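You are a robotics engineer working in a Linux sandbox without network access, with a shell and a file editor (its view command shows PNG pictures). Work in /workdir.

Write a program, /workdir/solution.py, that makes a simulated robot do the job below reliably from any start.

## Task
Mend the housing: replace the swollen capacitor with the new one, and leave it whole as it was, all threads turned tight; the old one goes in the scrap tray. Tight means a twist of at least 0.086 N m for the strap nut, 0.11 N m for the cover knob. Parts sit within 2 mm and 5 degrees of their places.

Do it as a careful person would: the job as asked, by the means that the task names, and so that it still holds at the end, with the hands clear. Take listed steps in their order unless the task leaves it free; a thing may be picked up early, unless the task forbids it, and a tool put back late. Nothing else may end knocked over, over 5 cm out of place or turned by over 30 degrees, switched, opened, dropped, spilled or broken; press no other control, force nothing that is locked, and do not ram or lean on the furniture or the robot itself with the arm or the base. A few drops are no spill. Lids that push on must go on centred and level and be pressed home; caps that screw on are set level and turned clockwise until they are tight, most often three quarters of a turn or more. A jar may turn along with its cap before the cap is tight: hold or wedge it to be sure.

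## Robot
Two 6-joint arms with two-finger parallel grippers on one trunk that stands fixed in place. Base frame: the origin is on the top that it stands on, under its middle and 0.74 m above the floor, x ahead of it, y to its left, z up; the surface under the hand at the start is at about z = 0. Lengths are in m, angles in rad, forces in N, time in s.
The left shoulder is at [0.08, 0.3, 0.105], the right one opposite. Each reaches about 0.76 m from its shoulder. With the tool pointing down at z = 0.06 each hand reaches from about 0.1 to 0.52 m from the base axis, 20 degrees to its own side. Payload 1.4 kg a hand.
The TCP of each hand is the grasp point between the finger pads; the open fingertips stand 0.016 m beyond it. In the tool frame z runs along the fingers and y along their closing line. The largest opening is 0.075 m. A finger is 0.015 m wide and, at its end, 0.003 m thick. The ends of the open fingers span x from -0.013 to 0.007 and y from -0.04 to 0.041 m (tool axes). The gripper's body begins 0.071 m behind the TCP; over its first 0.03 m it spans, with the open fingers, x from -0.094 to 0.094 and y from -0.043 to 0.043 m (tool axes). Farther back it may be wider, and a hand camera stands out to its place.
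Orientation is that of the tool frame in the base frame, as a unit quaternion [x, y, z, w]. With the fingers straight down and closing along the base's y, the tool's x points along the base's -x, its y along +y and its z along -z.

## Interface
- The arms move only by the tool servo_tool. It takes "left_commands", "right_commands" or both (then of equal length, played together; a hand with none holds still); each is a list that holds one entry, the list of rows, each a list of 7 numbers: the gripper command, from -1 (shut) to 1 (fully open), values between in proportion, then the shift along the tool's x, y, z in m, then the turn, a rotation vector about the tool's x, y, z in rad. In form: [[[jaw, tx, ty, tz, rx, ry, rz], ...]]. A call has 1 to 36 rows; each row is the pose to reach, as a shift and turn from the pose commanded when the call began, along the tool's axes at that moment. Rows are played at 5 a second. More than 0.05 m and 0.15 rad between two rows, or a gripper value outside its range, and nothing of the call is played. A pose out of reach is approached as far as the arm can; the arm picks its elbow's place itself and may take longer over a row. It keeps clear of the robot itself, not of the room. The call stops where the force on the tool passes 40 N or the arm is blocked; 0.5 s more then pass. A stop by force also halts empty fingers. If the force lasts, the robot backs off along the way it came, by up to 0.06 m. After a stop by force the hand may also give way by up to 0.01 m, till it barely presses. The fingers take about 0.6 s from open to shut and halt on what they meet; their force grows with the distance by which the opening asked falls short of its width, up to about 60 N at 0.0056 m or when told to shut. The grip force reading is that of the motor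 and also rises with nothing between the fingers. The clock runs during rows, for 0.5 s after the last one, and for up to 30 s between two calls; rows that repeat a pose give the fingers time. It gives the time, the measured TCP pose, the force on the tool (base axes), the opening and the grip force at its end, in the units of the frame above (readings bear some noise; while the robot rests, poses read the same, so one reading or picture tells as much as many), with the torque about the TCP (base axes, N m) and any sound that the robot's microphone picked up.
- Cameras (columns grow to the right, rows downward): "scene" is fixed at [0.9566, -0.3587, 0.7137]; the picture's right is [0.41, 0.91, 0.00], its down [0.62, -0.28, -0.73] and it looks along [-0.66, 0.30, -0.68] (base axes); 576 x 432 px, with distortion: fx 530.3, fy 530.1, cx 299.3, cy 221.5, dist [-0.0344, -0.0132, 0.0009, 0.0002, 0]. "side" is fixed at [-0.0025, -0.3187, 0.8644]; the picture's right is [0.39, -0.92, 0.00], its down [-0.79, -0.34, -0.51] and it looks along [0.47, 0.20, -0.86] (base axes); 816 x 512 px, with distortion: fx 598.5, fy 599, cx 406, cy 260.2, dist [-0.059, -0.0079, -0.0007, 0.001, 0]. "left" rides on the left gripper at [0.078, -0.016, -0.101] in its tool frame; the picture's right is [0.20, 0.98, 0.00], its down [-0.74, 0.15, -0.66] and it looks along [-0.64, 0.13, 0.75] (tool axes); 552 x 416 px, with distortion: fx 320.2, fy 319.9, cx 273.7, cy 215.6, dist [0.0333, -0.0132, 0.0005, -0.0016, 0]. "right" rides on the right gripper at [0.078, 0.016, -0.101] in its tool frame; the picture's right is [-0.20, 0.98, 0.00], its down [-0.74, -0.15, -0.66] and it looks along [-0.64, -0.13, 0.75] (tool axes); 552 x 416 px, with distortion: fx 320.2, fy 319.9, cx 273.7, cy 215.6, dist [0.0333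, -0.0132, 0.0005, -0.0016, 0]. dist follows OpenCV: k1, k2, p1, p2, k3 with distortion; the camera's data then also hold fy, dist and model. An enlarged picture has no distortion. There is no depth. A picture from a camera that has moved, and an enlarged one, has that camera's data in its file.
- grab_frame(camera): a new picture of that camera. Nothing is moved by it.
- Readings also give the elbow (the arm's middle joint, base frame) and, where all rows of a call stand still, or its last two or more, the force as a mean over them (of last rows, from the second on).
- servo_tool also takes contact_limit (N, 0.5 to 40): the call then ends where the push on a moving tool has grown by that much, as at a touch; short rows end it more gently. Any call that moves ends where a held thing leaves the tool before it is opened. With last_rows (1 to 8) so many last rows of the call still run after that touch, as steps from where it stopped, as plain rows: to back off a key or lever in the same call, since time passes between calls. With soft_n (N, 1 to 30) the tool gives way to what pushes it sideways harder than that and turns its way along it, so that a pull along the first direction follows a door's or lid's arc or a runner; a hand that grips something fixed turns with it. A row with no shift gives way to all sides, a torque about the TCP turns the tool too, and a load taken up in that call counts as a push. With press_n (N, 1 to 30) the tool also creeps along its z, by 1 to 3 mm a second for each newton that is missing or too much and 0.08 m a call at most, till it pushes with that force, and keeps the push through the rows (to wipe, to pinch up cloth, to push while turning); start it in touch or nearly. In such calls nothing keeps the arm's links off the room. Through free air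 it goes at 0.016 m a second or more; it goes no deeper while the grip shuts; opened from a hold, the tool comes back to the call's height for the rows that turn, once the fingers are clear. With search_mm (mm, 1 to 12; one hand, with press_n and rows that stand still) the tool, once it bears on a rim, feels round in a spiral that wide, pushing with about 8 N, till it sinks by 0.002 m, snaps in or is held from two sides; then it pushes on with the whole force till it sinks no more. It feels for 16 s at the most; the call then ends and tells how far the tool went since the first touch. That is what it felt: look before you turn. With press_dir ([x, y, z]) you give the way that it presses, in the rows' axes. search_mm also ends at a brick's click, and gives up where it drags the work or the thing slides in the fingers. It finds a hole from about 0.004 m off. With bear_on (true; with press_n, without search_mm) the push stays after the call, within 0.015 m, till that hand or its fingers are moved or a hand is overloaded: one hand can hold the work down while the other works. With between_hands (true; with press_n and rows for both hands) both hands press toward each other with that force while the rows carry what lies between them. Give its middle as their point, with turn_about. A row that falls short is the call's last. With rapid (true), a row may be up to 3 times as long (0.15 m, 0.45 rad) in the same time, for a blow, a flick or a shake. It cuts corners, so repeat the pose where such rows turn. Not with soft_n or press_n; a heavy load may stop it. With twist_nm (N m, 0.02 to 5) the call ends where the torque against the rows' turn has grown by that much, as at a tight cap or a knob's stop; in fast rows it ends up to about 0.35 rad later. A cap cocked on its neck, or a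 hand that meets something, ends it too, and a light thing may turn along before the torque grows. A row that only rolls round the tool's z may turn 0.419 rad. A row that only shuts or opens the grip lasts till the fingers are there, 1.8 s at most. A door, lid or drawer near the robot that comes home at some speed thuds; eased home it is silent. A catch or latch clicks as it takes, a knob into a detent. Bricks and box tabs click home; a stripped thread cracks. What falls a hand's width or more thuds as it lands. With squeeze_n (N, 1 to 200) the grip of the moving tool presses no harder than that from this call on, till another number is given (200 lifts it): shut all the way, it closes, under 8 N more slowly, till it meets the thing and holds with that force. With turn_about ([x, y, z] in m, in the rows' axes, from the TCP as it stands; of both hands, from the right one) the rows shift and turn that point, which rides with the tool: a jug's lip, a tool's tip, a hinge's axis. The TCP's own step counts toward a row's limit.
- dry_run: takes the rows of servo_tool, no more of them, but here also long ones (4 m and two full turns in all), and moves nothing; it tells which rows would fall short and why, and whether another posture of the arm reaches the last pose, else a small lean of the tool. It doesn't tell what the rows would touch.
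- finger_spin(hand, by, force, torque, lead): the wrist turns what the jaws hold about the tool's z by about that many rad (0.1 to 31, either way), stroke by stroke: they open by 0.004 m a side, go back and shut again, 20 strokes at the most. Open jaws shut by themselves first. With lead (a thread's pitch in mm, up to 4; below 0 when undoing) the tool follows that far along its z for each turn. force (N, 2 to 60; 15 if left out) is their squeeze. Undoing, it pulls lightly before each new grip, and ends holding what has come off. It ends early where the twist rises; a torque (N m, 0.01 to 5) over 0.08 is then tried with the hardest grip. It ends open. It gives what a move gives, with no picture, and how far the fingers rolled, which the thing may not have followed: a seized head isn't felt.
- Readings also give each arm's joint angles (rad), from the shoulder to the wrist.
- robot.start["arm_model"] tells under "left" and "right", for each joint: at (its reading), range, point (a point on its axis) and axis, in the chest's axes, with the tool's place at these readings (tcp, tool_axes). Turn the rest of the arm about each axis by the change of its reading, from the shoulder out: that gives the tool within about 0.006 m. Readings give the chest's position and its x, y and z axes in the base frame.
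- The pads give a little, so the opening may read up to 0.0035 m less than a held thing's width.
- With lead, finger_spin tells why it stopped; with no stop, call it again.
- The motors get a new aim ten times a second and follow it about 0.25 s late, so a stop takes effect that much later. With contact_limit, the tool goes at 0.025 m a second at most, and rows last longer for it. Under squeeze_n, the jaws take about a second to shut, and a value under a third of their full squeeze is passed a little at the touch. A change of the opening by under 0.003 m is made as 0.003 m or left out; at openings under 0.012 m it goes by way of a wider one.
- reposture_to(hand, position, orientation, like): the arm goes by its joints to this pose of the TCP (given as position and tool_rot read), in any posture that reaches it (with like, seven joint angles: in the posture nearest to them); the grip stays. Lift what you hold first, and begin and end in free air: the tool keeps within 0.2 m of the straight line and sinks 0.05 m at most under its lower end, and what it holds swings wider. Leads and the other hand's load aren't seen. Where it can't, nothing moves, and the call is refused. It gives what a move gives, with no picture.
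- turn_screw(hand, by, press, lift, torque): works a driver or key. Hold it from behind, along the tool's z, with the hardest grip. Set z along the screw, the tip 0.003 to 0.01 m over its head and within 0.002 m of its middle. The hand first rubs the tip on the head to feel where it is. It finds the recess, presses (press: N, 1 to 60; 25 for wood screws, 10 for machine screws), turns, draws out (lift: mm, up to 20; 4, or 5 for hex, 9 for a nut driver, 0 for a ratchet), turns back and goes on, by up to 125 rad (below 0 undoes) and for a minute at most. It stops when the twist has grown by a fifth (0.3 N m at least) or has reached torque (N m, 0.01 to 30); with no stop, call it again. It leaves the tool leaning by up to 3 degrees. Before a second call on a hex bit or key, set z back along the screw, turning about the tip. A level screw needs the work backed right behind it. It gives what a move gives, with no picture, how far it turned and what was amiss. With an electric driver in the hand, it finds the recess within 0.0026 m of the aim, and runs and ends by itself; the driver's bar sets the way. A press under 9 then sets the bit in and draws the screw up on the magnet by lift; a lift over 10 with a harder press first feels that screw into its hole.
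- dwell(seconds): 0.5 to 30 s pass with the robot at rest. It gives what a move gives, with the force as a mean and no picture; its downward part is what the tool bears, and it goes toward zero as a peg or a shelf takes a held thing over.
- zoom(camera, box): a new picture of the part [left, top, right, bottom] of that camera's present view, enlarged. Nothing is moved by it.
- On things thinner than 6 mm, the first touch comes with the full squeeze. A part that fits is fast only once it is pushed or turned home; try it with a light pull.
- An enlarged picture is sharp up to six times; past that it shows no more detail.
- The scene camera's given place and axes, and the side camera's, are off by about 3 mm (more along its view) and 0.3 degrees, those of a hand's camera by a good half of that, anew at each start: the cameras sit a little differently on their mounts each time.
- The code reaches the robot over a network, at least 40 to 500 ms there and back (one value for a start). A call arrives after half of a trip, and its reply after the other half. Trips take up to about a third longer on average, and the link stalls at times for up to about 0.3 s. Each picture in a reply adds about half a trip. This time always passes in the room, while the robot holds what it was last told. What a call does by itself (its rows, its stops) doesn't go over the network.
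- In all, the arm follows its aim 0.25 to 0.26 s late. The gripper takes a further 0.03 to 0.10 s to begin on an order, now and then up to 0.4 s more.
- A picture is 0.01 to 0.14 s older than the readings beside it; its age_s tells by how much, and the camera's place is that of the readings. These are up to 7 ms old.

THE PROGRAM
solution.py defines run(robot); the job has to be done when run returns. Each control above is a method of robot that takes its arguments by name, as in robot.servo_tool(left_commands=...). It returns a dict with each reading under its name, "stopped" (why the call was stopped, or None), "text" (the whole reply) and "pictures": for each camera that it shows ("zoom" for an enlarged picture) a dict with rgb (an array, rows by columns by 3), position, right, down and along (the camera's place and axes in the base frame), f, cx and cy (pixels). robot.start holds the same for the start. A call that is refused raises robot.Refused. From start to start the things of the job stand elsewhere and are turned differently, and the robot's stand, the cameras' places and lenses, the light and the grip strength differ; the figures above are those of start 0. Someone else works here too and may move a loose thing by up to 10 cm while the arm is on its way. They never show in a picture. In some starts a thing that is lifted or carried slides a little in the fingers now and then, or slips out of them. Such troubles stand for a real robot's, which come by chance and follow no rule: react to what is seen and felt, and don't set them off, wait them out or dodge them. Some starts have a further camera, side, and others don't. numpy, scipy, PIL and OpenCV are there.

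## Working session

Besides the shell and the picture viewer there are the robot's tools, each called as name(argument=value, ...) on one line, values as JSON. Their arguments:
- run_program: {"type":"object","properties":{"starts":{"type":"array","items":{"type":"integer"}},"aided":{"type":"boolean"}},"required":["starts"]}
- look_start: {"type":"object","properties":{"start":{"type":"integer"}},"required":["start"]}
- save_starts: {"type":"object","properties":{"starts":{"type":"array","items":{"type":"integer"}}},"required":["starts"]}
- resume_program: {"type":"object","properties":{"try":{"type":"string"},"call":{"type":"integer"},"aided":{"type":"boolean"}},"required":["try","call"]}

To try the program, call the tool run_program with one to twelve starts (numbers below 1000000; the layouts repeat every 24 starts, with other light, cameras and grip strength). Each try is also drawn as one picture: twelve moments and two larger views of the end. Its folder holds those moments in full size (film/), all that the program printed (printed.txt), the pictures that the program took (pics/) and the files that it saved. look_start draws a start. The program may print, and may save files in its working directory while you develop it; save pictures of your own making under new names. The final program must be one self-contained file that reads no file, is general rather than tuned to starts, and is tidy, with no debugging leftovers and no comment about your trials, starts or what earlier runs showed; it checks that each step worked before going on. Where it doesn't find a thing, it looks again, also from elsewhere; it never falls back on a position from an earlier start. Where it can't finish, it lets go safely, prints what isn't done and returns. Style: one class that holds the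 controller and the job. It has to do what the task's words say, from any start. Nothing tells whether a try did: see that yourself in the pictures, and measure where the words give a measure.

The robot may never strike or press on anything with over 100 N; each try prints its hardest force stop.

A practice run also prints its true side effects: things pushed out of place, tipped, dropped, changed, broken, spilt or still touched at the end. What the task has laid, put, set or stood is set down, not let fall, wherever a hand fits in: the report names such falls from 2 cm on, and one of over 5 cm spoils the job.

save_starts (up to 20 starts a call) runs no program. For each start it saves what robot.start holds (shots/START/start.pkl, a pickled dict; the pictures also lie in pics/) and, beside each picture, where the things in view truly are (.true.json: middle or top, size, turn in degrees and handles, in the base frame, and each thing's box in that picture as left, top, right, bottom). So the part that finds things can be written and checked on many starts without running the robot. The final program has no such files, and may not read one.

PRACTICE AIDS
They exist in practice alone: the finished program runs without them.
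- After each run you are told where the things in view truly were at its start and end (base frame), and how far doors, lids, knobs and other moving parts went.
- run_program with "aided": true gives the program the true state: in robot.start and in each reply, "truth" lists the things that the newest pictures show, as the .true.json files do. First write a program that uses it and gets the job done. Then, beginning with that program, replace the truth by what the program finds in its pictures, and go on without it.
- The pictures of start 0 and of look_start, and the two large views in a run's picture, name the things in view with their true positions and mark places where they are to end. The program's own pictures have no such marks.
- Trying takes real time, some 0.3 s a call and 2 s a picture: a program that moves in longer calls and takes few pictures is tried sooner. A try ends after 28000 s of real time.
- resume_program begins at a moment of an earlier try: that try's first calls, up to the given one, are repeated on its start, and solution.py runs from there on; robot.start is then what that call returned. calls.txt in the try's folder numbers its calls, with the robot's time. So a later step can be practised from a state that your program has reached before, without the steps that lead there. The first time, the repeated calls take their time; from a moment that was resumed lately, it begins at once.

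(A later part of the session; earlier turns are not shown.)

```bash
cd /workdir; sed -n 261,500p src/h_*.py
```

```text
            goal = shifted(aim() @ inverse(thing.local), offset * (1.7 if kind is not CAPACITOR else 1))
            self.slide(shifted(goal, over - 0.003 * EZ), 0.005)
            self.settle(shifted(goal, over - 0.003 * EZ), 0.35 * MM)
            if rests(goal):
                return
            self.slide(shifted(self.tool(), (goal[2, 3] - self.tool()[2, 3]) * EZ + over), 0.008, bound=True)
        raise Mishap(f"the {thing.name} does not go onto its seat")

    def press(self, goal, depth, pace=0.003):
        """Push down to this depth under goal, and give the height over goal at which the hand comes to rest."""
        self.slide(shifted(goal, -depth * EZ), pace, bound=True)
        return self.tool()[2, 3] - goal[2, 3]

    def fit(self, thing):
        """Put the held capacitor, strap or cover in its place."""
        kind = thing.kind

        def rests(goal):
            if kind is CAPACITOR:
                return self.press(goal, 0.007) < kind.entry - MM and self.press(goal, 0.022) < 1.2 * MM
            if kind is COVER and self.press(shifted(goal, 0.03 * EZ), 0, 0.01) > 0.004:
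                return False
            return self.press(goal, 0.003) < 1.8 * MM

        self.seat(thing, lambda: self.home(thing) @ upright(CENTRE, thing.turn), rests)
        self.release("housing", thing.seat, kind.opening)
        self.slide(shifted(self.tool(), HOVER * EZ), 0.01)

    def start_thread(self, thing):
        """Set the held nut or knob on its thread and turn it until the thread holds it."""
        kind = thing.kind
        _, first, last = self.turning_range(thing)

        def aim():
            return upright(self.home(thing)[:3, 3], last - facing(inverse(thing.local)))

        def rests(goal):
            height = self.press(shifted(goal, kind.rest * EZ), 0.003)
            if height > 0.003:
                return False
            thing.raised = kind.rest + height
            start = self.hand_yaw()
            grip = inverse(upright(self.place_on_thread(thing), start)) @ self.tool()
            self.stroke(thing, shifted(grip, -0.002 * EZ), start, first, 0, 0.009, bound=True)
            if self.tool()[2, 3] < (self.place_on_thread(thing) + grip[:3, 3])[2] + 0.003:
                return True
            self.slide(shifted(self.tool(), 0.005 * EZ))
            self.stroke(thing, shifted(grip, 0.012 * EZ), first, last, 0)
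            return False

        self.seat(thing, aim, rests)
        thing.raised = kind.rest - kind.pitch * (last - first) / (2 * np.pi)
        self.release("housing", thing.seat, kind.opening)

    def tighten(self, thing):
        """Turn a nut or the knob down until its twist stops the hand twice running."""
        kind = thing.kind
        lean, first, last = self.turning_range(thing)
        grip, stops = tip_at(kind.hold * EZ, 0, lean), 0

        def aim():
            return upright(self.place_on_thread(thing), last) @ grip

        if np.linalg.norm(carry(self.tool(), TIP) - carry(aim(), TIP)) > 0.005:
            self.reach_into(thing, aim)
        for count in range(int(3 * kind.rest / kind.pitch * 2 * np.pi / (last - first))):
            self.stroke(thing, grip, self.hand_yaw(), last, 0, jaw=jaw_for(kind.opening))
            if count % 4 == 1:
                self.check_housing()
            self.settle(aim(), MM, 1)
            drop = min(thing.raised, kind.pitch * (last - first) / (2 * np.pi))
            if thing.raised - drop > 0.8 * kind.pitch:
                stopped = self.stroke(thing, grip, last, first, -drop, jaw=-1.0, bound=True, squeeze_n=kind.squeeze)
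            else:
                stopped = self.stroke(thing, grip, last, first, -drop, step=0.07 if stops else 0.135, jaw=-1.0, bound=True, squeeze_n=40, twist_nm=kind.twist)
            if self.gap() < 0.7 * kind.width:
                raise Mishap(f"the fingers missed the {thing.name}")
            turned = last - self.hand_yaw()
            thing.raised = max(0.0, thing.raised - kind.pitch * turned / (2 * np.pi))
            stops = stops + 1 if stopped and (turned < 0.6 or not stops) else int(bool(stopped))
            if stops == 2:
                self.set_jaw(kind.opening)
                self.slide(shifted(self.tool(), HOVER * EZ), 0.01)
                return
        raise Unfinished(f"the {thing.name} does not get tight")

    def put_on(self, thing):
        if thing.holder == "table":
            self.fetch(thing)
        if thing.holder == "hand":
            (self.start_thread if thing.kind.pitch else self.fit)(thing)
        if thing.kind.pitch:
            self.tighten(thing)

    # -------------------------------------------------------------- the whole job

    def lookouts(self):
        """High poses of the hand from which its camera overlooks the table."""
        base = self.arm.points[0] * (1, 1, 0)
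        inward = -np.sign(base[1])
        goals = (self.steepest(base + 0.28 * level(inward * turn) + 0.4 * EZ, roll) for turn in (0.0, 0.9, -0.9, 1.7) for roll in (1.8, -1.8))
        return (goal for goal in goals if goal is not None)

    def take_stock(self):
        """Find the things, moving the arms out of the way and looking from the hands where some are hidden."""
        views = self.room_views()
        missing = self.survey(views)
        near = self.middle(self.things["housing"]) if "housing" in self.things else CENTRE
        for self.arm in sorted(self.arms.values(), key=lambda arm: self.reach(near, arm)):
            for goal in self.lookouts() if missing else ():
                self.travel(goal)
                missing = self.survey(self.room_views()) and self.survey([self.look()])
                if not missing:
                    break
        if set(missing) - {"leaflet"}:
            raise Unfinished(f"not found: {', '.join(missing)}")
        self.map_table(views)

    def choose_arm(self):
        """Take the arm that reaches everything best, and put the other out of its way."""
        points = np.array([self.middle(self.things[name]) for name in ("housing", "tray", "new capacitor")])
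        arm, idle = sorted(self.arms.values(), key=lambda arm: (self.reach(points, arm) * (1.55, 1.03, 1)).max())
        hand = self.read_pose(idle)[:3, 3]
        if np.linalg.norm((points - hand)[:, :2], axis=1).min() < 0.27 and self.reach(points, idle).min() < 0.33:
            self.arm = idle
            turn = max(np.linspace(-1.6, 1.6, 9), key=lambda turn: np.linalg.norm(points - idle.points[0] - 0.25 * level(turn), axis=1).min())
            self.travel(self.steepest(idle.points[0] * (1, 1, 0) + 0.25 * level(turn) + 0.32 * EZ))
        self.arm = arm
        housing = self.things["housing"]
        arm.guess[17:19] = arm.fix[17:19] = housing.local[:2, 3]
        housing.holder, housing.local = "housing", np.eye(4)
        for name, (kind, seat) in PARTS.items():
            thing = self.things.setdefault(name, SimpleNamespace(name=name, kind=kind, holder="housing", local=pose(seat), sure=True))
            thing.seat, thing.raised, thing.turn = pose(seat), 0.0, 0.0

    def study_housing(self):
        """Look at the housing from several sides, which shows how the arm's readings err."""
        found, camera_known = 0, self.arm.lens_shift.any()
        self.set_jaw(WIDE)
        for rolls in ((0, 0.4, -0.4), (1.2, 0.8, 0.4), (-1.2, -0.8, -0.4), (0, 0.4, -0.4)):
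            point = self.housing()[:3, 3] + (0.06 if found < 3 else 0.045) * EZ
            goal = next((goal for roll in rolls for goal in self.vantages(point, 0.1, [roll])), None)
            if goal is not None:
                self.travel(goal)
                camera_known = camera_known or self.find_camera()
                found += self.sight_housing(0.03 if found < 2 else 0.01)
        if found < 2:
            self.things["housing"].sure = False
            raise Mishap("the housing is not where it was")

    def find_housing(self):
        """Find the housing again after it has been moved."""
        housing = self.things["housing"]
        self.travel(self.steepest(self.arm.points[0] * (1, 1, 0) + 0.22 * level(self.outward(self.tool()[:3, 3])) + 0.25 * EZ))
        views = [self.without_decoys(view, housing) for view in self.room_views()]
        found = find_patches(views, HOUSING, self.housing()[:3, 3], 0.2)
        if not found:
            raise Unfinished("the housing cannot be found")
        self.move_housing(upright(found[0][0], heading(self.housing()[:3, 0])))
        housing.sure = True
        self.study_housing()

    def attempt(self, step, *arguments):
        """Do a step, and do it again after a mishap."""
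        for _ in range(6):
            try:
                if "housing" in self.things and not self.things["housing"].sure:
                    self.find_housing()
                return step(*arguments)
            except Mishap as mishap:
                print(f"Trying again: {mishap}.")
                reason = mishap
        raise Unfinished(reason)

    def reserve(self):
        """Keep room for the hand at the tray and for the cover on the table."""
        old, cover = self.things["old capacitor"], self.things["cover"]
        goal = next(self.binning(old)(tip_at(CAPACITOR.hold * EZ, np.pi / 2, 0.1), 0.05), None)
        if goal is not None:
            self.reserved[old.name] = carry(goal, self.hand_points(0.05)), []
        for spot in self.spots(cover, self.housing()[:3, 3])[:1]:
            self.reserved[cover.name] = np.zeros((0, 3)), self.solids(cover, pose(spot))

    def withdraw(self):
        """Take the hand up and away from everything."""
        base = self.arm.points[0] * (1, 1, 0)
        self.travel(self.steepest(base + 0.25 * level(self.outward(self.tool()[:3, 3])) + 0.22 * EZ))

    def prepare(self):
        """Share out the room on the table, and stand the new capacitor ready."""
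        new = self.things["new capacitor"]
        self.map_table(self.room_views())
        self.reserve()
        self.stand_up(new)
        holds = self.holds(new, self.place(new), (0.1,))
        self.reserved[new.name] = np.vstack([carry(hold, self.hand_points(0.05)) for hold in holds]), []

    def steps(self):
        names = list(PARTS)[:5]
        return ([("find the things", self.take_stock), ("choose an arm", self.choose_arm), ("measure the housing", self.study_housing),
                 ("stand the new capacitor ready", self.prepare)] + [(f"take the {name} off", self.take_off, name) for name in names]
                + [("put the old capacitor in the tray", self.scrap, "old capacitor")]
                + [(f"fit the {name}", self.put_on, name) for name in ["new capacitor"] + names[::-1]] + [("clear the hands", self.withdraw)])

    def give_up(self):
        """Leave what is held, and take the hand away."""
        for step in ([self.park] if self.held else []) + [self.withdraw]:
            with suppress(Unfinished, Mishap, self.robot.Refused):
                step()

    def mend(self):
        steps = self.steps()
        for index, (_, step, *names) in enumerate(steps):
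            try:
                self.attempt(step, *(self.things[name] for name in names))
            except (Unfinished, self.robot.Refused) as reason:
                self.give_up()
                print(f"Stopped: {reason}. Not done: {'; '.join(words for words, *_ in steps[index:])}.")
                return
        print("The capacitor is replaced and the housing is closed and tight.")


def run(robot):
    Job(robot).mend()
```

```bash
cd /workdir; cat src/c_*.py; cat dev/mix.py
```

```text
# ------------------------------------------------------------------ solids and the robot's own shape

# A solid is a pose and a size: a radius for a ball, radius and height for a cylinder, or the three sides of a box.

def drum(x, y, radius, low, high):
    return pose(np.array([x, y, (low + high) / 2]) * MM), np.array([radius, high - low]) * MM


def brick(x, y, length, width, low, high, yaw=0.0):
    return upright(np.array([x, y, (low + high) / 2]) * MM, yaw), np.array([length, width, high - low]) * MM


def grown(box, margin):
    return box[0], box[1] + 2 * margin


def distances(points, solid):
    place, size = solid
    local = (points - place[:3, 3]) @ place[:3, :3]
    if len(size) == 1:
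        return np.linalg.norm(local, axis=1) - size[0]
    if len(size) == 2:
        beyond = np.c_[np.hypot(local[:, 0], local[:, 1]) - size[0], np.abs(local[:, 2]) - size[1] / 2]
    else:
        beyond = np.abs(local) - size / 2
    return np.linalg.norm(beyond.clip(0), axis=1) + beyond.max(1).clip(max=0)


def skin(solid, spacing):
    """Points on the surface of a solid."""
    place, size = solid
    half = size / 2 if len(size) == 3 else np.r_[size[0], size[0], size[-1] / len(size)]
    grid = np.stack(np.meshgrid(*(np.linspace(-1, 1, int(2 * side / spacing) + 2) for side in half)), -1).reshape(-1, 3)
    grid = grid[np.abs(grid).max(1) == 1]
    if len(size) < 3:
        curved = grid[:, :4 - len(size)]
        curved[:] = unit(curved) * np.abs(curved).max(1, keepdims=True)
    return carry(place, grid * half)


def clearance(points, solids, horizon=0.03):
    """The least distance from these points to the solids, as far as it is under the horizon."""
    low, high = points.min(0) - horizon, points.max(0) + horizon
    least = horizon
    for place, size in solids:
        half = np.abs(place[:3, :3]) @ (size / 2 if len(size) == 3 else np.r_[size[0], size[0], size[-1] / len(size)])
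        if (place[:3, 3] + half > low).all() and (place[:3, 3] - half < high).all():
            near = points[(np.abs(points - place[:3, 3]) < half + least).all(1)]
            least = min(least, distances(near, (place, size)).min(initial=least))
    return least


TABLE = brick(0, 0, 4000, 4000, -100, 0)
MAST = [drum(0, 0, 47, 0, 90), (pose((-0.075, 0, 0.34), rot(-EY * 0.26)), np.array([0.032, 0.6]))]
LINK = 0.05  # radius of the arm's links
FINGER = [(15.9, -6, 2.5), (-15.5, -32, 8), (-38, -55, 17), (-49, -96, 22), (-66, -96, 22)]  # z, back edge and thickness in mm


def finger_solids(gap):
    """Convex pieces that cover the fingers and the slide behind them, in the tool frame."""
    pieces = [corners((-0.096, -0.06, -0.09), (-0.003, 0.06, -0.066))]
    for side in (1, -1):
        slabs = [np.array([[x * MM, side * (gap / 2 + depth * MM), z * MM] for x in (7, back) for depth in (0, thick)])
                 for z, back, thick in FINGER]
        pieces += [np.vstack(pair) for pair in zip(slabs, slabs[1:])]
    return pieces


def hand_skin(mount):
    """Points on the hand in the tool frame, each with the way in which it moves as the fingers open."""
    depths, backs, thicknesses = np.array(FINGER[::-1]).T
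    levels = np.r_[np.arange(15.9, -22, -3), np.arange(-26, -64, -6)]
    finger = np.vstack([skin(brick((7 + back) / 2, thick / 2, 7 - back, thick, z, z), (3.5 if z > -22 else 8) * MM)
                        for z, back, thick in zip(levels, np.interp(levels, depths, backs), np.interp(levels, depths, thicknesses))])
    finger = np.unique(finger, axis=0)
    stalk = np.linspace((0, 0, -0.1), mount[:3, 3] - 0.012 * mount[:3, 2], 8)
    body = np.vstack([skin(brick(-44, 0, 104, 86, -90, -62), 14 * MM), skin(drum(-44, 0, 32, -150, -90), 20 * MM),
                      skin((mount @ pose((0, 0, -0.012)), np.full(3, 0.026)), 10 * MM), stalk + 0.008 * EZ])
    return np.vstack([np.c_[finger, np.ones(len(finger))], np.c_[finger * (1, -1, 1), -np.ones(len(finger))],
                      np.c_[body, np.zeros(len(body))]])


def link_points(points):
    """Points along the arm, from above the shoulder to the wrist."""
    return np.vstack([np.linspace(points[1], points[2], 7)[2:], np.linspace(points[2], points[3], 7)[1:], points[4:]])


def finger_outline(gap):
    def shape(eye):
        parts = []
        for side in (1, -1):
            def at(x, depth, z):
                return np.array([x * MM, side * (gap / 2 + depth * MM), z * MM])
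            parts.append(edge(at(6, 3.3, 11), at(6, 7.7, -13), side * EY, 1))
            parts.append(edge(at(5, 0.3, 15.9), at(5, 1.7, 15.9), EZ, 1, 0.4 * MM))
            if side * eye[1] < gap / 2 - 6 * MM:
                parts.append(edge(at(-7.9, 0, 12), at(-27.1, 0.5, -10), -side * EY, 1))
                parts.append(edge(at(4, 0, 14.6), at(-2.5, 0, 14.6), -side * EY, 1))
        return np.vstack(parts)
    return shape


# ---- development only
import pickle, time, traceback, glob, io, os
np.set_printoptions(precision=1, suppress=True, linewidth=170)
KINDS={k:globals()[k] for k in 'HOUSING TRAY BOARD LEAFLET COVER KNOB NUT STRAP CAPACITOR SWOLLEN'.split()}
class Pk(pickle.Pickler):
    def persistent_id(s,o): return next((k for k,v in KINDS.items() if v is o),None)
class Un(pickle.Unpickler):
    def persistent_load(s,k): return KINDS[k]
class Proxy:
    def __init__(s,robot): s.r=robot; s.start=robot.start; s.Refused=robot.Refused; s.n=0; s.truth={}
    def __getattr__(s,k):
        f=getattr(s.r,k)
        def g(**a):
            r=f(**a); s.n+=1
            for k,t in enumerate(r.get('truth') or []): s.truth[t['name']+(str(k%2) if 'nut' in t['name'] else '')]=t
            return r
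        return g
FITS=[]; _fit=fit_shape
def fit_shape(views,shape,*a,**k):
    f=_fit(views,shape,*a,**k); f.view=views[0]; f.shape=shape; FITS.append(f); return f
TRACE=open('trace.txt','w')
class Dev(Job):
    def __init__(s,robot,resume=None):
        robot=Proxy(robot); s.calls=[]; s.views=[]; s.first=0; s.nv=0; s.t0=time.time()
        if resume:
            d=Un(open(glob.glob('/workdir/runs/%s_*/%d.ck'%resume)[0],'rb')).load(); robot.start=d.pop('start'); robot.n=d.pop('n'); vars(s).update(d); s.robot=robot; s.first=resume[1]
            for a in s.arms.values(): a.skin=hand_skin(a.mount)
        else: super().__init__(robot)
    def log(s,*a): print('%d %.0f'%(s.robot.n,s.reading['t']),*a,file=TRACE,flush=True)
    def checkpoint(s,name):
        d={k:v for k,v in vars(s).items() if k not in('robot','views','calls','t0')}
        Pk(open('%s.ck'%name,'wb')).dump(dict(d,start=s.robot.start,n=s.robot.n))
    def steps(s):
        def wrap_(k,words,step):
            def f(*a):
                if s.first<=k:
                    s.first=k+1; s.checkpoint(k); s.log('== STEP',k,words,'real %.0f'%(time.time()-s.t0))
                try: return step(*a)
                except (Mishap,Unfinished) as e:
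                    s.log('!!',type(e).__name__,e,'@','>'.join(x.name for x in traceback.extract_tb(e.__traceback__)[1:] if x.name not in('g','f'))); s.room_pic(); raise
            return f
        return [(w,wrap_(k,w,st),*n) for k,(w,st,*n) in enumerate(super().steps())][s.first:LAST]
    def room_pic(s):
        if PEEK: s.robot.grab_frame(camera='scene')
    def look(s,*a,**k):
        v=super().look(*a,**k); v.n=s.nv=s.nv+1; v.call=s.robot.n; s.views.append(v); return v
    def command(s,rows,bound=False,**o):
        try: return super().command(rows,bound,**o)
        finally:
            r=s.reading; h=s.arm.side; extra=[l for l in r['text'].split('\n') if 'heard' in l or 'short' in l]
            s.calls.append(dict(n=s.robot.n,rows=rows,o=o,tool=s.tool(),lead=s.arm.lead,housing=s.housing(),rd={k:v for k,v in r.items() if k not in('pictures','truth')}))
            if extra or r['stopped']: s.log('   call',str(r['stopped'])[:60],*[x[:100] for x in extra],'F',np.array(r[h+'_wrist_force']),'Tz',r[h+'_wrist_torque'][2])
    def save(s):
        Pk(open('log.pkl','wb')).dump(dict(views=[{k:x for k,x in vars(v).items() if k not in('image','slopes','tones','ink')} for v in s.views],calls=s.calls,arm=s.arm,sightings=s.sightings,truth=s.robot.truth))
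    def press(s,goal,depth,*a,**k):
        h=super().press(goal,depth,*a,**k); s.log('  press %.0f -> %.1f'%(depth*1e3,h*1e3),'off',difference(s.tool(),goal)[:2]*1e3,'F',s.value('wrist_force')); return h
    def grasp(s,t,w):
        try: super().grasp(t,w)
        finally: s.log(' grasp',t.name,'%.1f/%.1f'%(s.gap()*1e3,w*1e3),'lean %.0f'%(np.arccos(-s.tool()[2,2])/DEG))
    def release(s,holder,place,o):
        s.log(' release',s.held.name,holder,place[:3,3]*1e3,'tilt %.0f'%(np.arccos(min(1,place[2,2]))/DEG)); super().release(holder,place,o)
    def stroke(s,t,grip,a,b,rise,pull=0.0,*x,**k):
        r=super().stroke(t,grip,a,b,rise,pull,*x,**k)
        if k.get('bound'): s.log('  stroke %.2f pull %.0f raised %.1f dz %.1f gap %.1f Tz %.2f'%(s.hand_yaw()-a,pull*1e3,t.raised*1e3,(s.tool()[2,3]-s.place_on_thread(t)[2]-grip[2,3])*1e3,s.gap()*1e3,s.value('wrist_torque')[2]),'STOP' if r else '')
        return r
def traced(name,what):
    def g(s,*a,**k):
        t=s.things['housing'] if what=='housing' else s.held if what=='held' else a[0] if what=='arg' else None
        FITS.clear(); P=(t.local if what=='held' else s.place(t)) if t else None; r=getattr(Job,name)(s,*a,**k); out=''
        if t: Q=t.local if what=='held' else s.place(t); d=difference(Q,P); out='%s d%s r%s'%(t.name,d[:3]*1e3,d[3:]/DEG)
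        if FITS:
            f=next((f for f in FITS if t and np.allclose(f.place[:3,3],t.local[:3,3])),None) or max(FITS[-6:],key=lambda f:f.support)
            v=s.views[-1]; im=v.rgb.copy(); im[v.blind>0]=(im[v.blind>0]*.7+[40,0,40]).astype(np.uint8)
            if f.view.rgb is v.rgb:
                for u in trace(f.view,f.shape,f.place)[1]: cv2.circle(im,tuple(np.round(u*16).astype(int)),12,(0,255,0),-1,cv2.LINE_AA,4)
            cv2.imwrite('v%03d.jpg'%v.n,im[...,::-1]); out+=' sup %.2f n%d v%d'%(f.support,f.count,v.n)
        if what in('arg','housing'):
            m=s.middle(t); c=[x['centre'] for n,x in s.robot.truth.items() if 'centre' in x and {'old':'swollen','housing':'brown'}.get(t.name.split()[0],t.name.split()[0]) in n]
            if c: out+=' err%s'%(min((m-x for x in c),key=np.linalg.norm)*1e3).round()
        if what=='housing' and s.sightings: out+=' mis %.0f'%s.sightings[-1].misfit
        s.log('  '+name,'' if r is True or r is np.True_ else r,out); return r
    setattr(Dev,name,g)
for n,w in(('sight_housing','housing'),('sight_held','held'),('sight','arg'),('spot','arg'),('sight_flat','arg'),('find_camera',None),('sight_seated','arg')):
    if hasattr(Job,n): traced(n,w)
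RESUME=None; LAST=None; PEEK=False
def run(robot):
    j=Dev(robot,RESUME)
    try: j.mend()
    finally: j.save(); j.checkpoint(99)
```

```bash
cd /workdir; cat src/a_*.py; cat src/d_*.py
```

```text
"""Replace the swollen capacitor in the switch housing and close the housing again."""
from contextlib import suppress
from functools import cache
from itertools import islice, product
from types import SimpleNamespace

import cv2
import numpy as np
from scipy.sparse.csgraph import dijkstra
from scipy.spatial.transform import Rotation

MM = 1e-3
DEG = np.pi / 180
EX, EY, EZ = np.eye(3)
TIP = 0.012 * EZ  # the point between the ends of the fingers, in the tool frame
JOINTS = [0, 1, 3, 4, 5, 6]  # the readings that belong to real joints


# ------------------------------------------------------------------ geometry

def rot(vector):
    return cv2.Rodrigues(np.asarray(vector, float))[0]


def rotvec(matrix):
    return Rotation.from_matrix(matrix[:3, :3]).as_rotvec()


def pose(position=(0, 0, 0), rotation=np.eye(3)):
    matrix = np.eye(4)
    matrix[:3, :3] = rotation
    matrix[:3, 3] = position
    return matrix


def inverse(matrix):
    return pose(-matrix[:3, :3].T @ matrix[:3, 3], matrix[:3, :3].T)


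def carry(matrix, points):
    return np.asarray(points, float) @ matrix[:3, :3].T + matrix[:3, 3]


def shifted(matrix, shift):
    return pose(matrix[:3, 3] + shift, matrix[:3, :3])


def nudged(matrix, step):
    """The pose shifted by step[:3] and turned about its own origin by step[3:], in base axes."""
    return pose(matrix[:3, 3] + step[:3], rot(step[3:]) @ matrix[:3, :3])


def difference(goal, start):
    """The step that nudges start into goal."""
    return np.r_[goal[:3, 3] - start[:3, 3], rotvec(goal[:3, :3] @ start[:3, :3].T)]


def unit(vectors):
    vectors = np.asarray(vectors, float)
    return vectors / np.maximum(np.linalg.norm(vectors, axis=-1, keepdims=True), 1e-12)


def heading(vector):
    return np.arctan2(vector[1], vector[0])


def level(angle):
    return np.array([np.cos(angle), np.sin(angle), 0.0])


def wrap(angle, period=2 * np.pi):
    return (angle + period / 2) % period - period / 2


def upright(position, yaw=0.0):
    return pose(position, rot(EZ * yaw))


def flattened(place):
    """The place set upright on the table."""
    return upright(place[:3, 3] * (1, 1, 0), heading(place[:3, 0]))


def unwound(turn, before):
    """The rotation vector for the same turn that follows on from the one before."""
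    return min((turn, turn - 2 * np.pi * unit(turn)), key=lambda option: np.linalg.norm(option - before))


def jaw_for(opening):
    return -1.0 if opening is None else float(np.clip(opening / 0.0375 - 1, -1, 1))


def tool_down(position, yaw, lean=0.0, toward=None):
    """A tool pose whose camera faces yaw, with the fingers leaning from the vertical toward a heading."""
    axis = level((yaw if toward is None else toward) - np.pi / 2)
    return pose(position, rot(axis * lean) @ rot(EZ * yaw) @ np.diag([-1.0, 1.0, -1.0]))


def tip_at(point, yaw, lean=0.0):
    """The tool pose that has this point between the ends of the fingers."""
    return tool_down(point, yaw, lean) @ pose(-TIP)


def facing(tool):
    """The yaw of a tool pose."""
    return heading(tool[:3, 1]) - np.pi / 2


def raising(direction):
    """The least rotation that makes this direction point up."""
    axis = np.cross(direction, EZ)
    size = np.linalg.norm(axis)
    return rot((axis / size if size > 1e-6 else EX) * np.arctan2(size, direction[2]))


def about(point, angle):
    """A turn round the upright line through a point."""
    return upright(point, angle) @ pose(-np.asarray(point))


def corners(low, high):
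    return np.array([[x, y, z] for x in (low[0], high[0]) for y in (low[1], high[1]) for z in (low[2], high[2])], float)


def chain(arm, q):
    """The tool pose, and a point on each joint axis and its direction, at joint angles q."""
    turn, shift, points, axes = np.eye(3), np.zeros(3), [], []
    for point, axis, angle in zip(arm.points, arm.axes, q - arm.at):
        points.append(turn @ point + shift)
        axes.append(turn @ axis)
        turn = turn @ rot(axis * angle)
        shift = points[-1] - turn @ point
    return pose(shift, turn) @ arm.tool, np.array(points), np.array(axes)


def jacobian(tip, points, axes):
    return np.vstack([np.cross(axes, tip - points).T, axes.T])


def solve_joints(arm, goal, q, margin=0.03):
    """Joint angles near q that put the tool at goal, or None."""
    weight = np.array([1, 1, 1, 0.2, 0.2, 0.2])
    before = np.inf
    for count in range(40):
        tool, points, axes = chain(arm, q)
        error = difference(goal, tool) * weight
        size = np.linalg.norm(error)
        if size < 0.02 * MM:
            return q
        if count > 6 and size > 0.97 * before:
            break
        before = size
        rates = jacobian(tool[:3, 3], points, axes) * weight[:, None]
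        step = np.linalg.solve(rates.T @ rates + 1e-5 * np.eye(6), rates.T @ error)
        q = np.clip(q + step / max(1, 2 * np.abs(step).max()), arm.low + margin, arm.high - margin)
    return None


def gravity_torques(tool, points, axes):
    """Roughly what the arm's own weight asks of each joint."""
    centres = np.vstack([points[0], (points[1:5] + points[2:6]) / 2, points[5] + 0.03 * tool[:3, 2]])
    weights = -9.81 * np.array([0, 1.2, 0.9, 0.4, 0.35, 0.6])[:, None] * EZ
    return np.array([axes[j] @ np.cross(centres[j:] - points[j], weights[j:]).sum(0) for j in range(6)])



# ------------------------------------------------------------------ the things of the job

# Each thing's frame lies under its middle as it stands upright. The housing's x runs along the strap.
CENTRE = np.zeros(3)
STUDS = np.array([[-31.25, -31.25, 0], [31.25, -31.25, 0]]) * MM
SOCKET = STUDS.mean(0)
SWITCH = brick(-26.3, 28.2, 23.4, 19.4, 15, 32.2, 35.3 * DEG)
TERMINAL = brick(27.3, 28.3, 30.4, 14, 15, 27.4, -35.3 * DEG)
PLATE, STRAP_GRIP = brick(0, 0, 76, 14, 0, 2.3), brick(0, 0, 23.7, 11.8, 2.3, 13.6)
PLUG, CAN = brick(0, 0, 24, 10, 0, 7), brick(0, 0, 38, 20, 7, 37)
PLANK, RAILS = brick(0, 0, 120, 120, 0, 11), [brick(0, y, 38, 5, 11, 20) for y in (8, -8)]
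SHEET = pose((0, -0.0965, 0.002), rot(EX * 60 * DEG))


def foot_outline(eye):
    return np.vstack([ring(EZ * 0.3 * MM, 70 * MM, eye, 150, 1, "near"),
                      ring(EZ * 10.6 * MM, 66.05 * MM, eye, 150, 1, "brow", 4.37 * MM)])


def dome_outline(eye):
    outline = np.vstack([ring(EZ * 53.13 * MM, 55.19 * MM, eye, 150, 1, "brow", 7 * MM),
                         ring(EZ * 10.9 * MM, 64.9 * MM, eye, 150, 1, "near"),
                         ring(EZ * 60 * MM, 14 * MM, eye, 40, 1, "near")])
    return unhidden(outline, eye, [(0, 0, 0.0605, 0, 0.0555), (0, 0, 0.016, 0.066, 0.092)])


def cover_outline(eye):
    boss = np.vstack([barrel(14.05 * MM, 0.06, 71.75 * MM, eye, 48), ring(EZ * 71.75 * MM, 4.85 * MM, eye, 24, 1)])
    return np.vstack([dome_outline(eye), boss[boss[:, 2] > 0.0602]])


def closed_outline(eye):
    foot = unhidden(foot_outline(eye), eye, [(0, 0, 0.0605, 0, 0.0715), (0, 0, 0.0632, 0, 0.024)])
    return np.vstack([foot, placed(pose(0.016 * EZ), dome_outline(eye - 0.016 * EZ))])


def open_outline(inside):
    """The open housing with these parts in it."""
    post = [(0, 0, 0.0048, 0.015, 0.0975)]
    pillars = [(x, y, 0.0054, 0.015, 0.055) for x, y, _ in STUDS]
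    nuts = [(x, y, 0.0098, 0.057, 0.075) for k, (x, y, _) in enumerate(STUDS) if f"nut {k + 1}" in inside]
    loose = [brick(0, -31.25, 43, 25, 16, 56)] if any("capacitor" in name for name in inside) else []
    if "strap" in inside:
        loose += [brick(0, -31.25, 77, 15, 54.5, 58.5), brick(0, -31.25, 25.5, 13.5, 57, 70)]

    def shape(eye):
        rim = np.vstack([unhidden(foot_outline(eye), eye, [(0, 0, 0.0665, 0.02, 0.025)]),
                         ring(EZ * 23.4 * MM, 66 * MM, eye, 150, 1, "brow", MM),
                         ring(EZ * 23.35 * MM, 63 * MM, eye, 120, -1, "near"),
                         ring(EZ * 14.9 * MM, 62 * MM, eye, 120, -1, "far")])
        blocks = np.vstack([block(*SWITCH, eye, 1, MM), block(*TERMINAL, eye, 0, 0.7 * MM, True),
                            ring(SWITCH[0][:3, 3] + 12.6 * MM * EZ, 3.8 * MM, eye, 16, -1, "far"),
                            oblong(SOCKET + 23.8 * MM * EZ, 0.038, 0.022, MM), oblong(SOCKET + 23.8 * MM * EZ, 0.025, 0.011, MM)])
        stem = np.vstack([flanks(CENTRE, 3.9 * MM, 0.025, 0.082, eye, 0, 2 * MM), flanks(CENTRE, 4.1 * MM, 0.087, 0.094, eye, 0, MM),
                          ring(EZ * 0.097, 3.1 * MM, eye, 16)])
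        legs = np.vstack([part for stud in STUDS for part in (flanks(stud, 4.8 * MM, 0.025, 0.054, eye, 0, 2 * MM),
                          flanks(stud, 2.5 * MM, 0.059, 0.065, eye, 0, MM), ring(stud + 67.9 * MM * EZ, 1.5 * MM, eye, 12))])
        parts = [unhidden(rim, eye, post + pillars + nuts, loose + [grown(SWITCH, MM), grown(TERMINAL, MM)]),
                 unhidden(blocks[blocks[:, 2] > 0.017], eye, post + pillars + nuts, loose),
                 unhidden(stem, eye, pillars + nuts, loose), unhidden(legs, eye, post + nuts, loose)]
        if "strap" in inside:
            parts.append(unhidden(block(pose(SOCKET + 55.3 * MM * EZ) @ STRAP_GRIP[0], STRAP_GRIP[1], eye, 0, MM), eye, post + nuts))
        return np.vstack(parts)
    return shape


def knob_outline(eye):
    return barrel(12.2 * MM, 0, 17.7 * MM, eye, 48, 3.9 * MM)


def nut_outline(eye):
    return np.vstack([barrel(8.55 * MM, 0, 11.85 * MM, eye, 40), ring(EZ * (11.85 * MM if eye[2] > 6 * MM else 0), 2.9 * MM, eye, 16)])


def strap_outline(eye):
    holes = [ring((x, 0, 2.3 * MM), 3 * MM, eye, 20) for x in STUDS[:, 0]]
    plate = unhidden(np.vstack([oblong(2.3 * MM * EZ, 0.076, 0.014, 4 * MM, 2 * MM), *holes]), eye, boxes=[grown(STRAP_GRIP, 0.4 * MM)])
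    return np.vstack([plate, block(*STRAP_GRIP, eye, 0, MM, spacing=MM)])


def capacitor_outline(eye):
    plug = block(*PLUG, eye, 0, MM, spacing=MM)
    return np.vstack([unhidden(block(*CAN, eye, 0, 1.3 * MM), eye, boxes=[brick(0, 0, 25, 11, -0.5, 6.5)]),
                      unhidden(plug[plug[:, 2] < 6 * MM], eye, boxes=[grown(CAN, 0.4 * MM)])])


def tray_outline(eye):
    return np.vstack([block(*brick(0, 0, 130, 110, 0, 30), eye, 1, MM, spacing=3 * MM), oblong(0.03 * EZ, 0.124, 0.104, 8 * MM, 8 * MM)])


def board_outline(eye):
    return np.vstack([block(*PLANK, eye, 1, 0.7 * MM, spacing=3 * MM)] + [block(*rail, eye, 0, 0.5 * MM) for rail in RAILS])


def leaflet_marks():
    """Points on the leaflet's face, weighted by how dark its drawings make them."""
    x, y = np.meshgrid(np.linspace(-195, 195, 16), np.linspace(12, 285, 11))
    drawings = [(-152, 75, 37, 1), (50, 70, 44, 1), (151, 67, 45, 1), (-51, 38, 42, 0.5), (-152, 186, 40, 0.7),
                (-51, 186, 38, 0.5), (50, 186, 38, 0.4), (151, 186, 38, 0.35)]
    dark = sum(depth * np.clip((radius - np.hypot(x - a, y - b)) / 14 + 0.5, 0, 1) for a, b, radius, depth in drawings)
    weights = (dark - cv2.GaussianBlur(dark, (0, 0), 1.6, borderType=cv2.BORDER_REFLECT)).ravel()
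    return carry(SHEET, np.c_[x.ravel(), y.ravel(), 0 * weights] * MM), weights / weights.clip(0).sum()


def kind(outline, solids, colour=None, radii=(0, 0), period=0.0, **handling):
    """What a thing looks like: radii bound its patch of colour, period is the turn after which it looks the same (0: any)."""
    points = np.vstack([skin(solid, max(4 * MM, solid[1].max() / 7)) for solid in solids])
    return SimpleNamespace(outline=outline, solids=solids, colour=colour, radii=np.array(radii) * MM, period=period, skin=points,
                           middle=(points.min(0) + points.max(0)) / 2, size=np.ptp(points, axis=0), **handling)


def part(outline, solids, colour, radii, period, hold, width, opening, squeeze, leans, entry, rest=0.0, pitch=0.0, twist=0.0):
    """A part of the housing, in mm: the height and width at which it is held, the height over its seat at which it
    first meets the housing, and that at which its thread begins."""
    return kind(outline, solids, colour, radii, period, hold=hold * MM, width=width * MM, opening=opening * MM, squeeze=squeeze,
                leans=leans, entry=entry * MM, rest=rest * MM, pitch=pitch * MM, twist=twist)


HOUSING = kind(closed_outline, [drum(0, 0, 70, 0, 15), drum(0, 0, 4.2, 15, 97), SWITCH, TERMINAL, brick(0, -31.25, 38, 22, 15, 24)]
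               + [drum(x, y, *rest) for x, y, _ in STUDS / MM for rest in ((4.8, 15, 55.3), (2.5, 55.3, 68))]
               + [brick(*level(turn)[:2] * 65, 5, 34, 15, 24, turn) for turn in np.arange(12) * np.pi / 6], "brown", (42, 95))
TRAY = kind(tray_outline, [brick(0, 0, 130, 110, 0, 4)] + [brick(x, 0, 3.5, 110, 0, 30) for x in (63.5, -63.5)]
            + [brick(0, y, 130, 3.5, 0, 30) for y in (53.5, -53.5)], "red", (36, 100), np.pi)
BOARD = kind(board_outline, [PLANK, *RAILS], "board", (36, 100), np.pi)
LEAFLET = kind(None, [(SHEET @ pose((0, 0.152, -0.005)), np.array([0.44, 0.325, 0.03])), brick(0, 45, 300, 120, 0, 150)])
COVER = part(cover_outline, [drum(0, 0, 62, 0, 60), drum(0, 0, 65, 8, 12), drum(0, 0, 14, 60, 72)], "brown", (36, 90), 0,
             68.4, 28, 50, 30, (0.3, 0.38, 0.46, 0.54), 81)
KNOB = part(knob_outline, [drum(0, 0, 12.5, 0, 18)], "brass", (7, 21), 0, 8.5, 24, 34, 20, (0.22, 0.3, 0.12, 0.4), 9, 7.5, 1.25, 0.18)
NUT = part(nut_outline, [drum(0, 0, 8.7, 0, 12)], "brass", (5, 15), 0, 9.4, 17, 24, 20, (0.22, 0.3, 0.12, 0.4), 10.3, 5.1, 0.8, 0.13)
STRAP = part(strap_outline, [PLATE, STRAP_GRIP], "red", (5, 19), np.pi, 8.7, 23.5, 32, 25, (0.1, 0.2, 0.3, 0.0, 0.4), 12.6)
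CAPACITOR = part(capacitor_outline, [PLUG, CAN], "blue", (9, 30), np.pi, 31, 37.5, 42.5, 40, (0.1, 0.2, 0.3, 0.0, 0.4), 5.8)
SWOLLEN = SimpleNamespace(**{**vars(CAPACITOR), "colour": "soot"})

# The parts in the order in which they come off, with their seats in the housing.
PARTS = {"knob": (KNOB, 88 * MM * EZ), "cover": (COVER, 16 * MM * EZ), "nut 1": (NUT, STUDS[0] + 57.6 * MM * EZ),
         "nut 2": (NUT, STUDS[1] + 57.6 * MM * EZ), "strap": (STRAP, SOCKET + 55.3 * MM * EZ),
         "old capacitor": (SWOLLEN, SOCKET + 18 * MM * EZ), "new capacitor": (CAPACITOR, SOCKET + 18 * MM * EZ)}


def postures(kind):
    """The ways in which a part may lie, as rotations."""
    yaws = np.arange(0, 2 * np.pi, 15 * DEG)
    if kind is COVER:
        return [np.eye(3)]
    if not kind.period:
        return [np.eye(3)] + [rot(EZ * yaw) @ rot(EX * np.pi / 2) for yaw in yaws] + [rot(EX * np.pi)] * (kind is KNOB)
    tilts = [rot(EX * tilt * DEG) for tilt in (70, 90, 110)] + [rot(EY * np.pi / 2)] * (kind is not STRAP)
    return [rot(EZ * yaw) @ tilt for tilt in tilts for yaw in yaws] + [rot(EZ * yaw) @ rot(EX * tilt) for tilt in (0, np.pi) for yaw in yaws[:12]]


def squared(kind, local):
    """A part's place in the tool frame once the pads have pushed it into line between them."""
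    closing = local[1, :3]
    if kind.period or abs(closing[2]) > 0.7:
        index = np.abs(closing).argmax() if kind.period else 2
        axis = np.eye(3)[index] * np.sign(closing[index])
    else:
        axis = unit(closing * (1, 1, 0))
    turn = rot(np.cross(local[:3, :3] @ axis, EY)) @ local[:3, :3]
    centre = kind.middle if abs(closing[2]) > 0.7 else kind.hold * EZ
    return pose(carry(local, centre) * (1, 0, 1) - turn @ centre, turn)


def screened(shape, place, solids):
    """The shape of a thing at this place, less what these solids hide."""
    cylinders = [(*at[:2, 3], size[0], at[2, 3] - size[1] / 2, at[2, 3] + size[1] / 2) for at, size in solids if len(size) == 2]
    boxes = [grown(solid, MM) for solid in solids if len(solid[1]) == 3]
    return lambda eye: placed(inverse(place), unhidden(placed(place, shape(eye)), carry(place, eye), cylinders, boxes))


def masked(view, solids):
    """A copy of the view that is blind to these solids."""
    view = SimpleNamespace(**{**vars(view), "blind": view.blind.copy()})
    for solid in solids:
        points = skin(solid, solid[1].max() / 2)
        points = points[carry(inverse(view.pose), points)[:, 2] > 0.02]
        if len(points):
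            paint(view, view.blind, points)
    return view


def find_patches(views, kind, centre=(0.15, 0), reach=0.7):
    """Places on the table where a patch of the thing's colour and size shows, the likeliest first, with their scores."""
    points = lattice(centre, reach, kind.radii[0] / 2)
    scores = sum(blob_scores(view, kind.colour, points + kind.middle[2] * EZ, *kind.radii) for view in views)
    return [(points[index], scores[index]) for index in peaks(points, scores, kind.radii[1], 0.15, 4)]


def find_flat(views, kind, *region):
    """The place of a large thing that stands flat on the table, or None."""
    best = 0.95, None
    for point, score in find_patches(views, kind, *region):
        fits = []
        for view in views:
            centre = point
            for reach in (0.036, 0.014):
                places = [upright(centre, yaw) for yaw in np.arange(0, kind.period or 0.1, 10 * DEG)]
                fits.append(recognise(view, kind.outline, places, reach, np.r_[0.02, 0.02, 1e-4, 1e-3, 1e-3, 0.2], np.array([6, 4, 3, 2]) * MM))
                centre = fits[-1].place[:3, 3]
        fit = max(fits, key=lambda entry: entry.support * entry.count)
        best = max(best, (fit.support + 0.6 * score, flattened(fit.place)), key=lambda entry: entry[0])
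    return best[1]


def find_leaflet(views, housing):
    """The place of the leaflet, whose face is turned toward the housing, or None."""
    marks, weights = leaflet_marks()
    points, yaws = lattice(housing, 0.54, 0.03), np.arange(0, 2 * np.pi, 9 * DEG)
    offsets = housing[:2] - points[:, :2]
    ahead, aside = offsets @ np.array([np.sin(yaws), -np.cos(yaws)]), offsets @ np.array([np.cos(yaws), np.sin(yaws)])
    scores = sum(pattern_scores(view, marks, weights, points, yaws) for view in views) * ((ahead > 0.17) & (np.abs(aside) < 0.3))
    best = 0.32, None
    for index in peaks(points, scores.max(1), 0.05, 0.1, 8):
        point, yaw = points[index], yaws[scores[index].argmax()]
        for step in (0.008, 0.003):
            near, turns = lattice(point, 4 * step, step), yaw + np.arange(-4, 5) * 5 * step
            fine = sum(pattern_scores(view, marks, weights, near, turns) for view in views)
            point, yaw = near[fine.max(1).argmax()], turns[fine.max(0).argmax()]
        best = max(best, (fine.max(), upright(point, yaw)), key=lambda entry: entry[0])
    return best[1]
```

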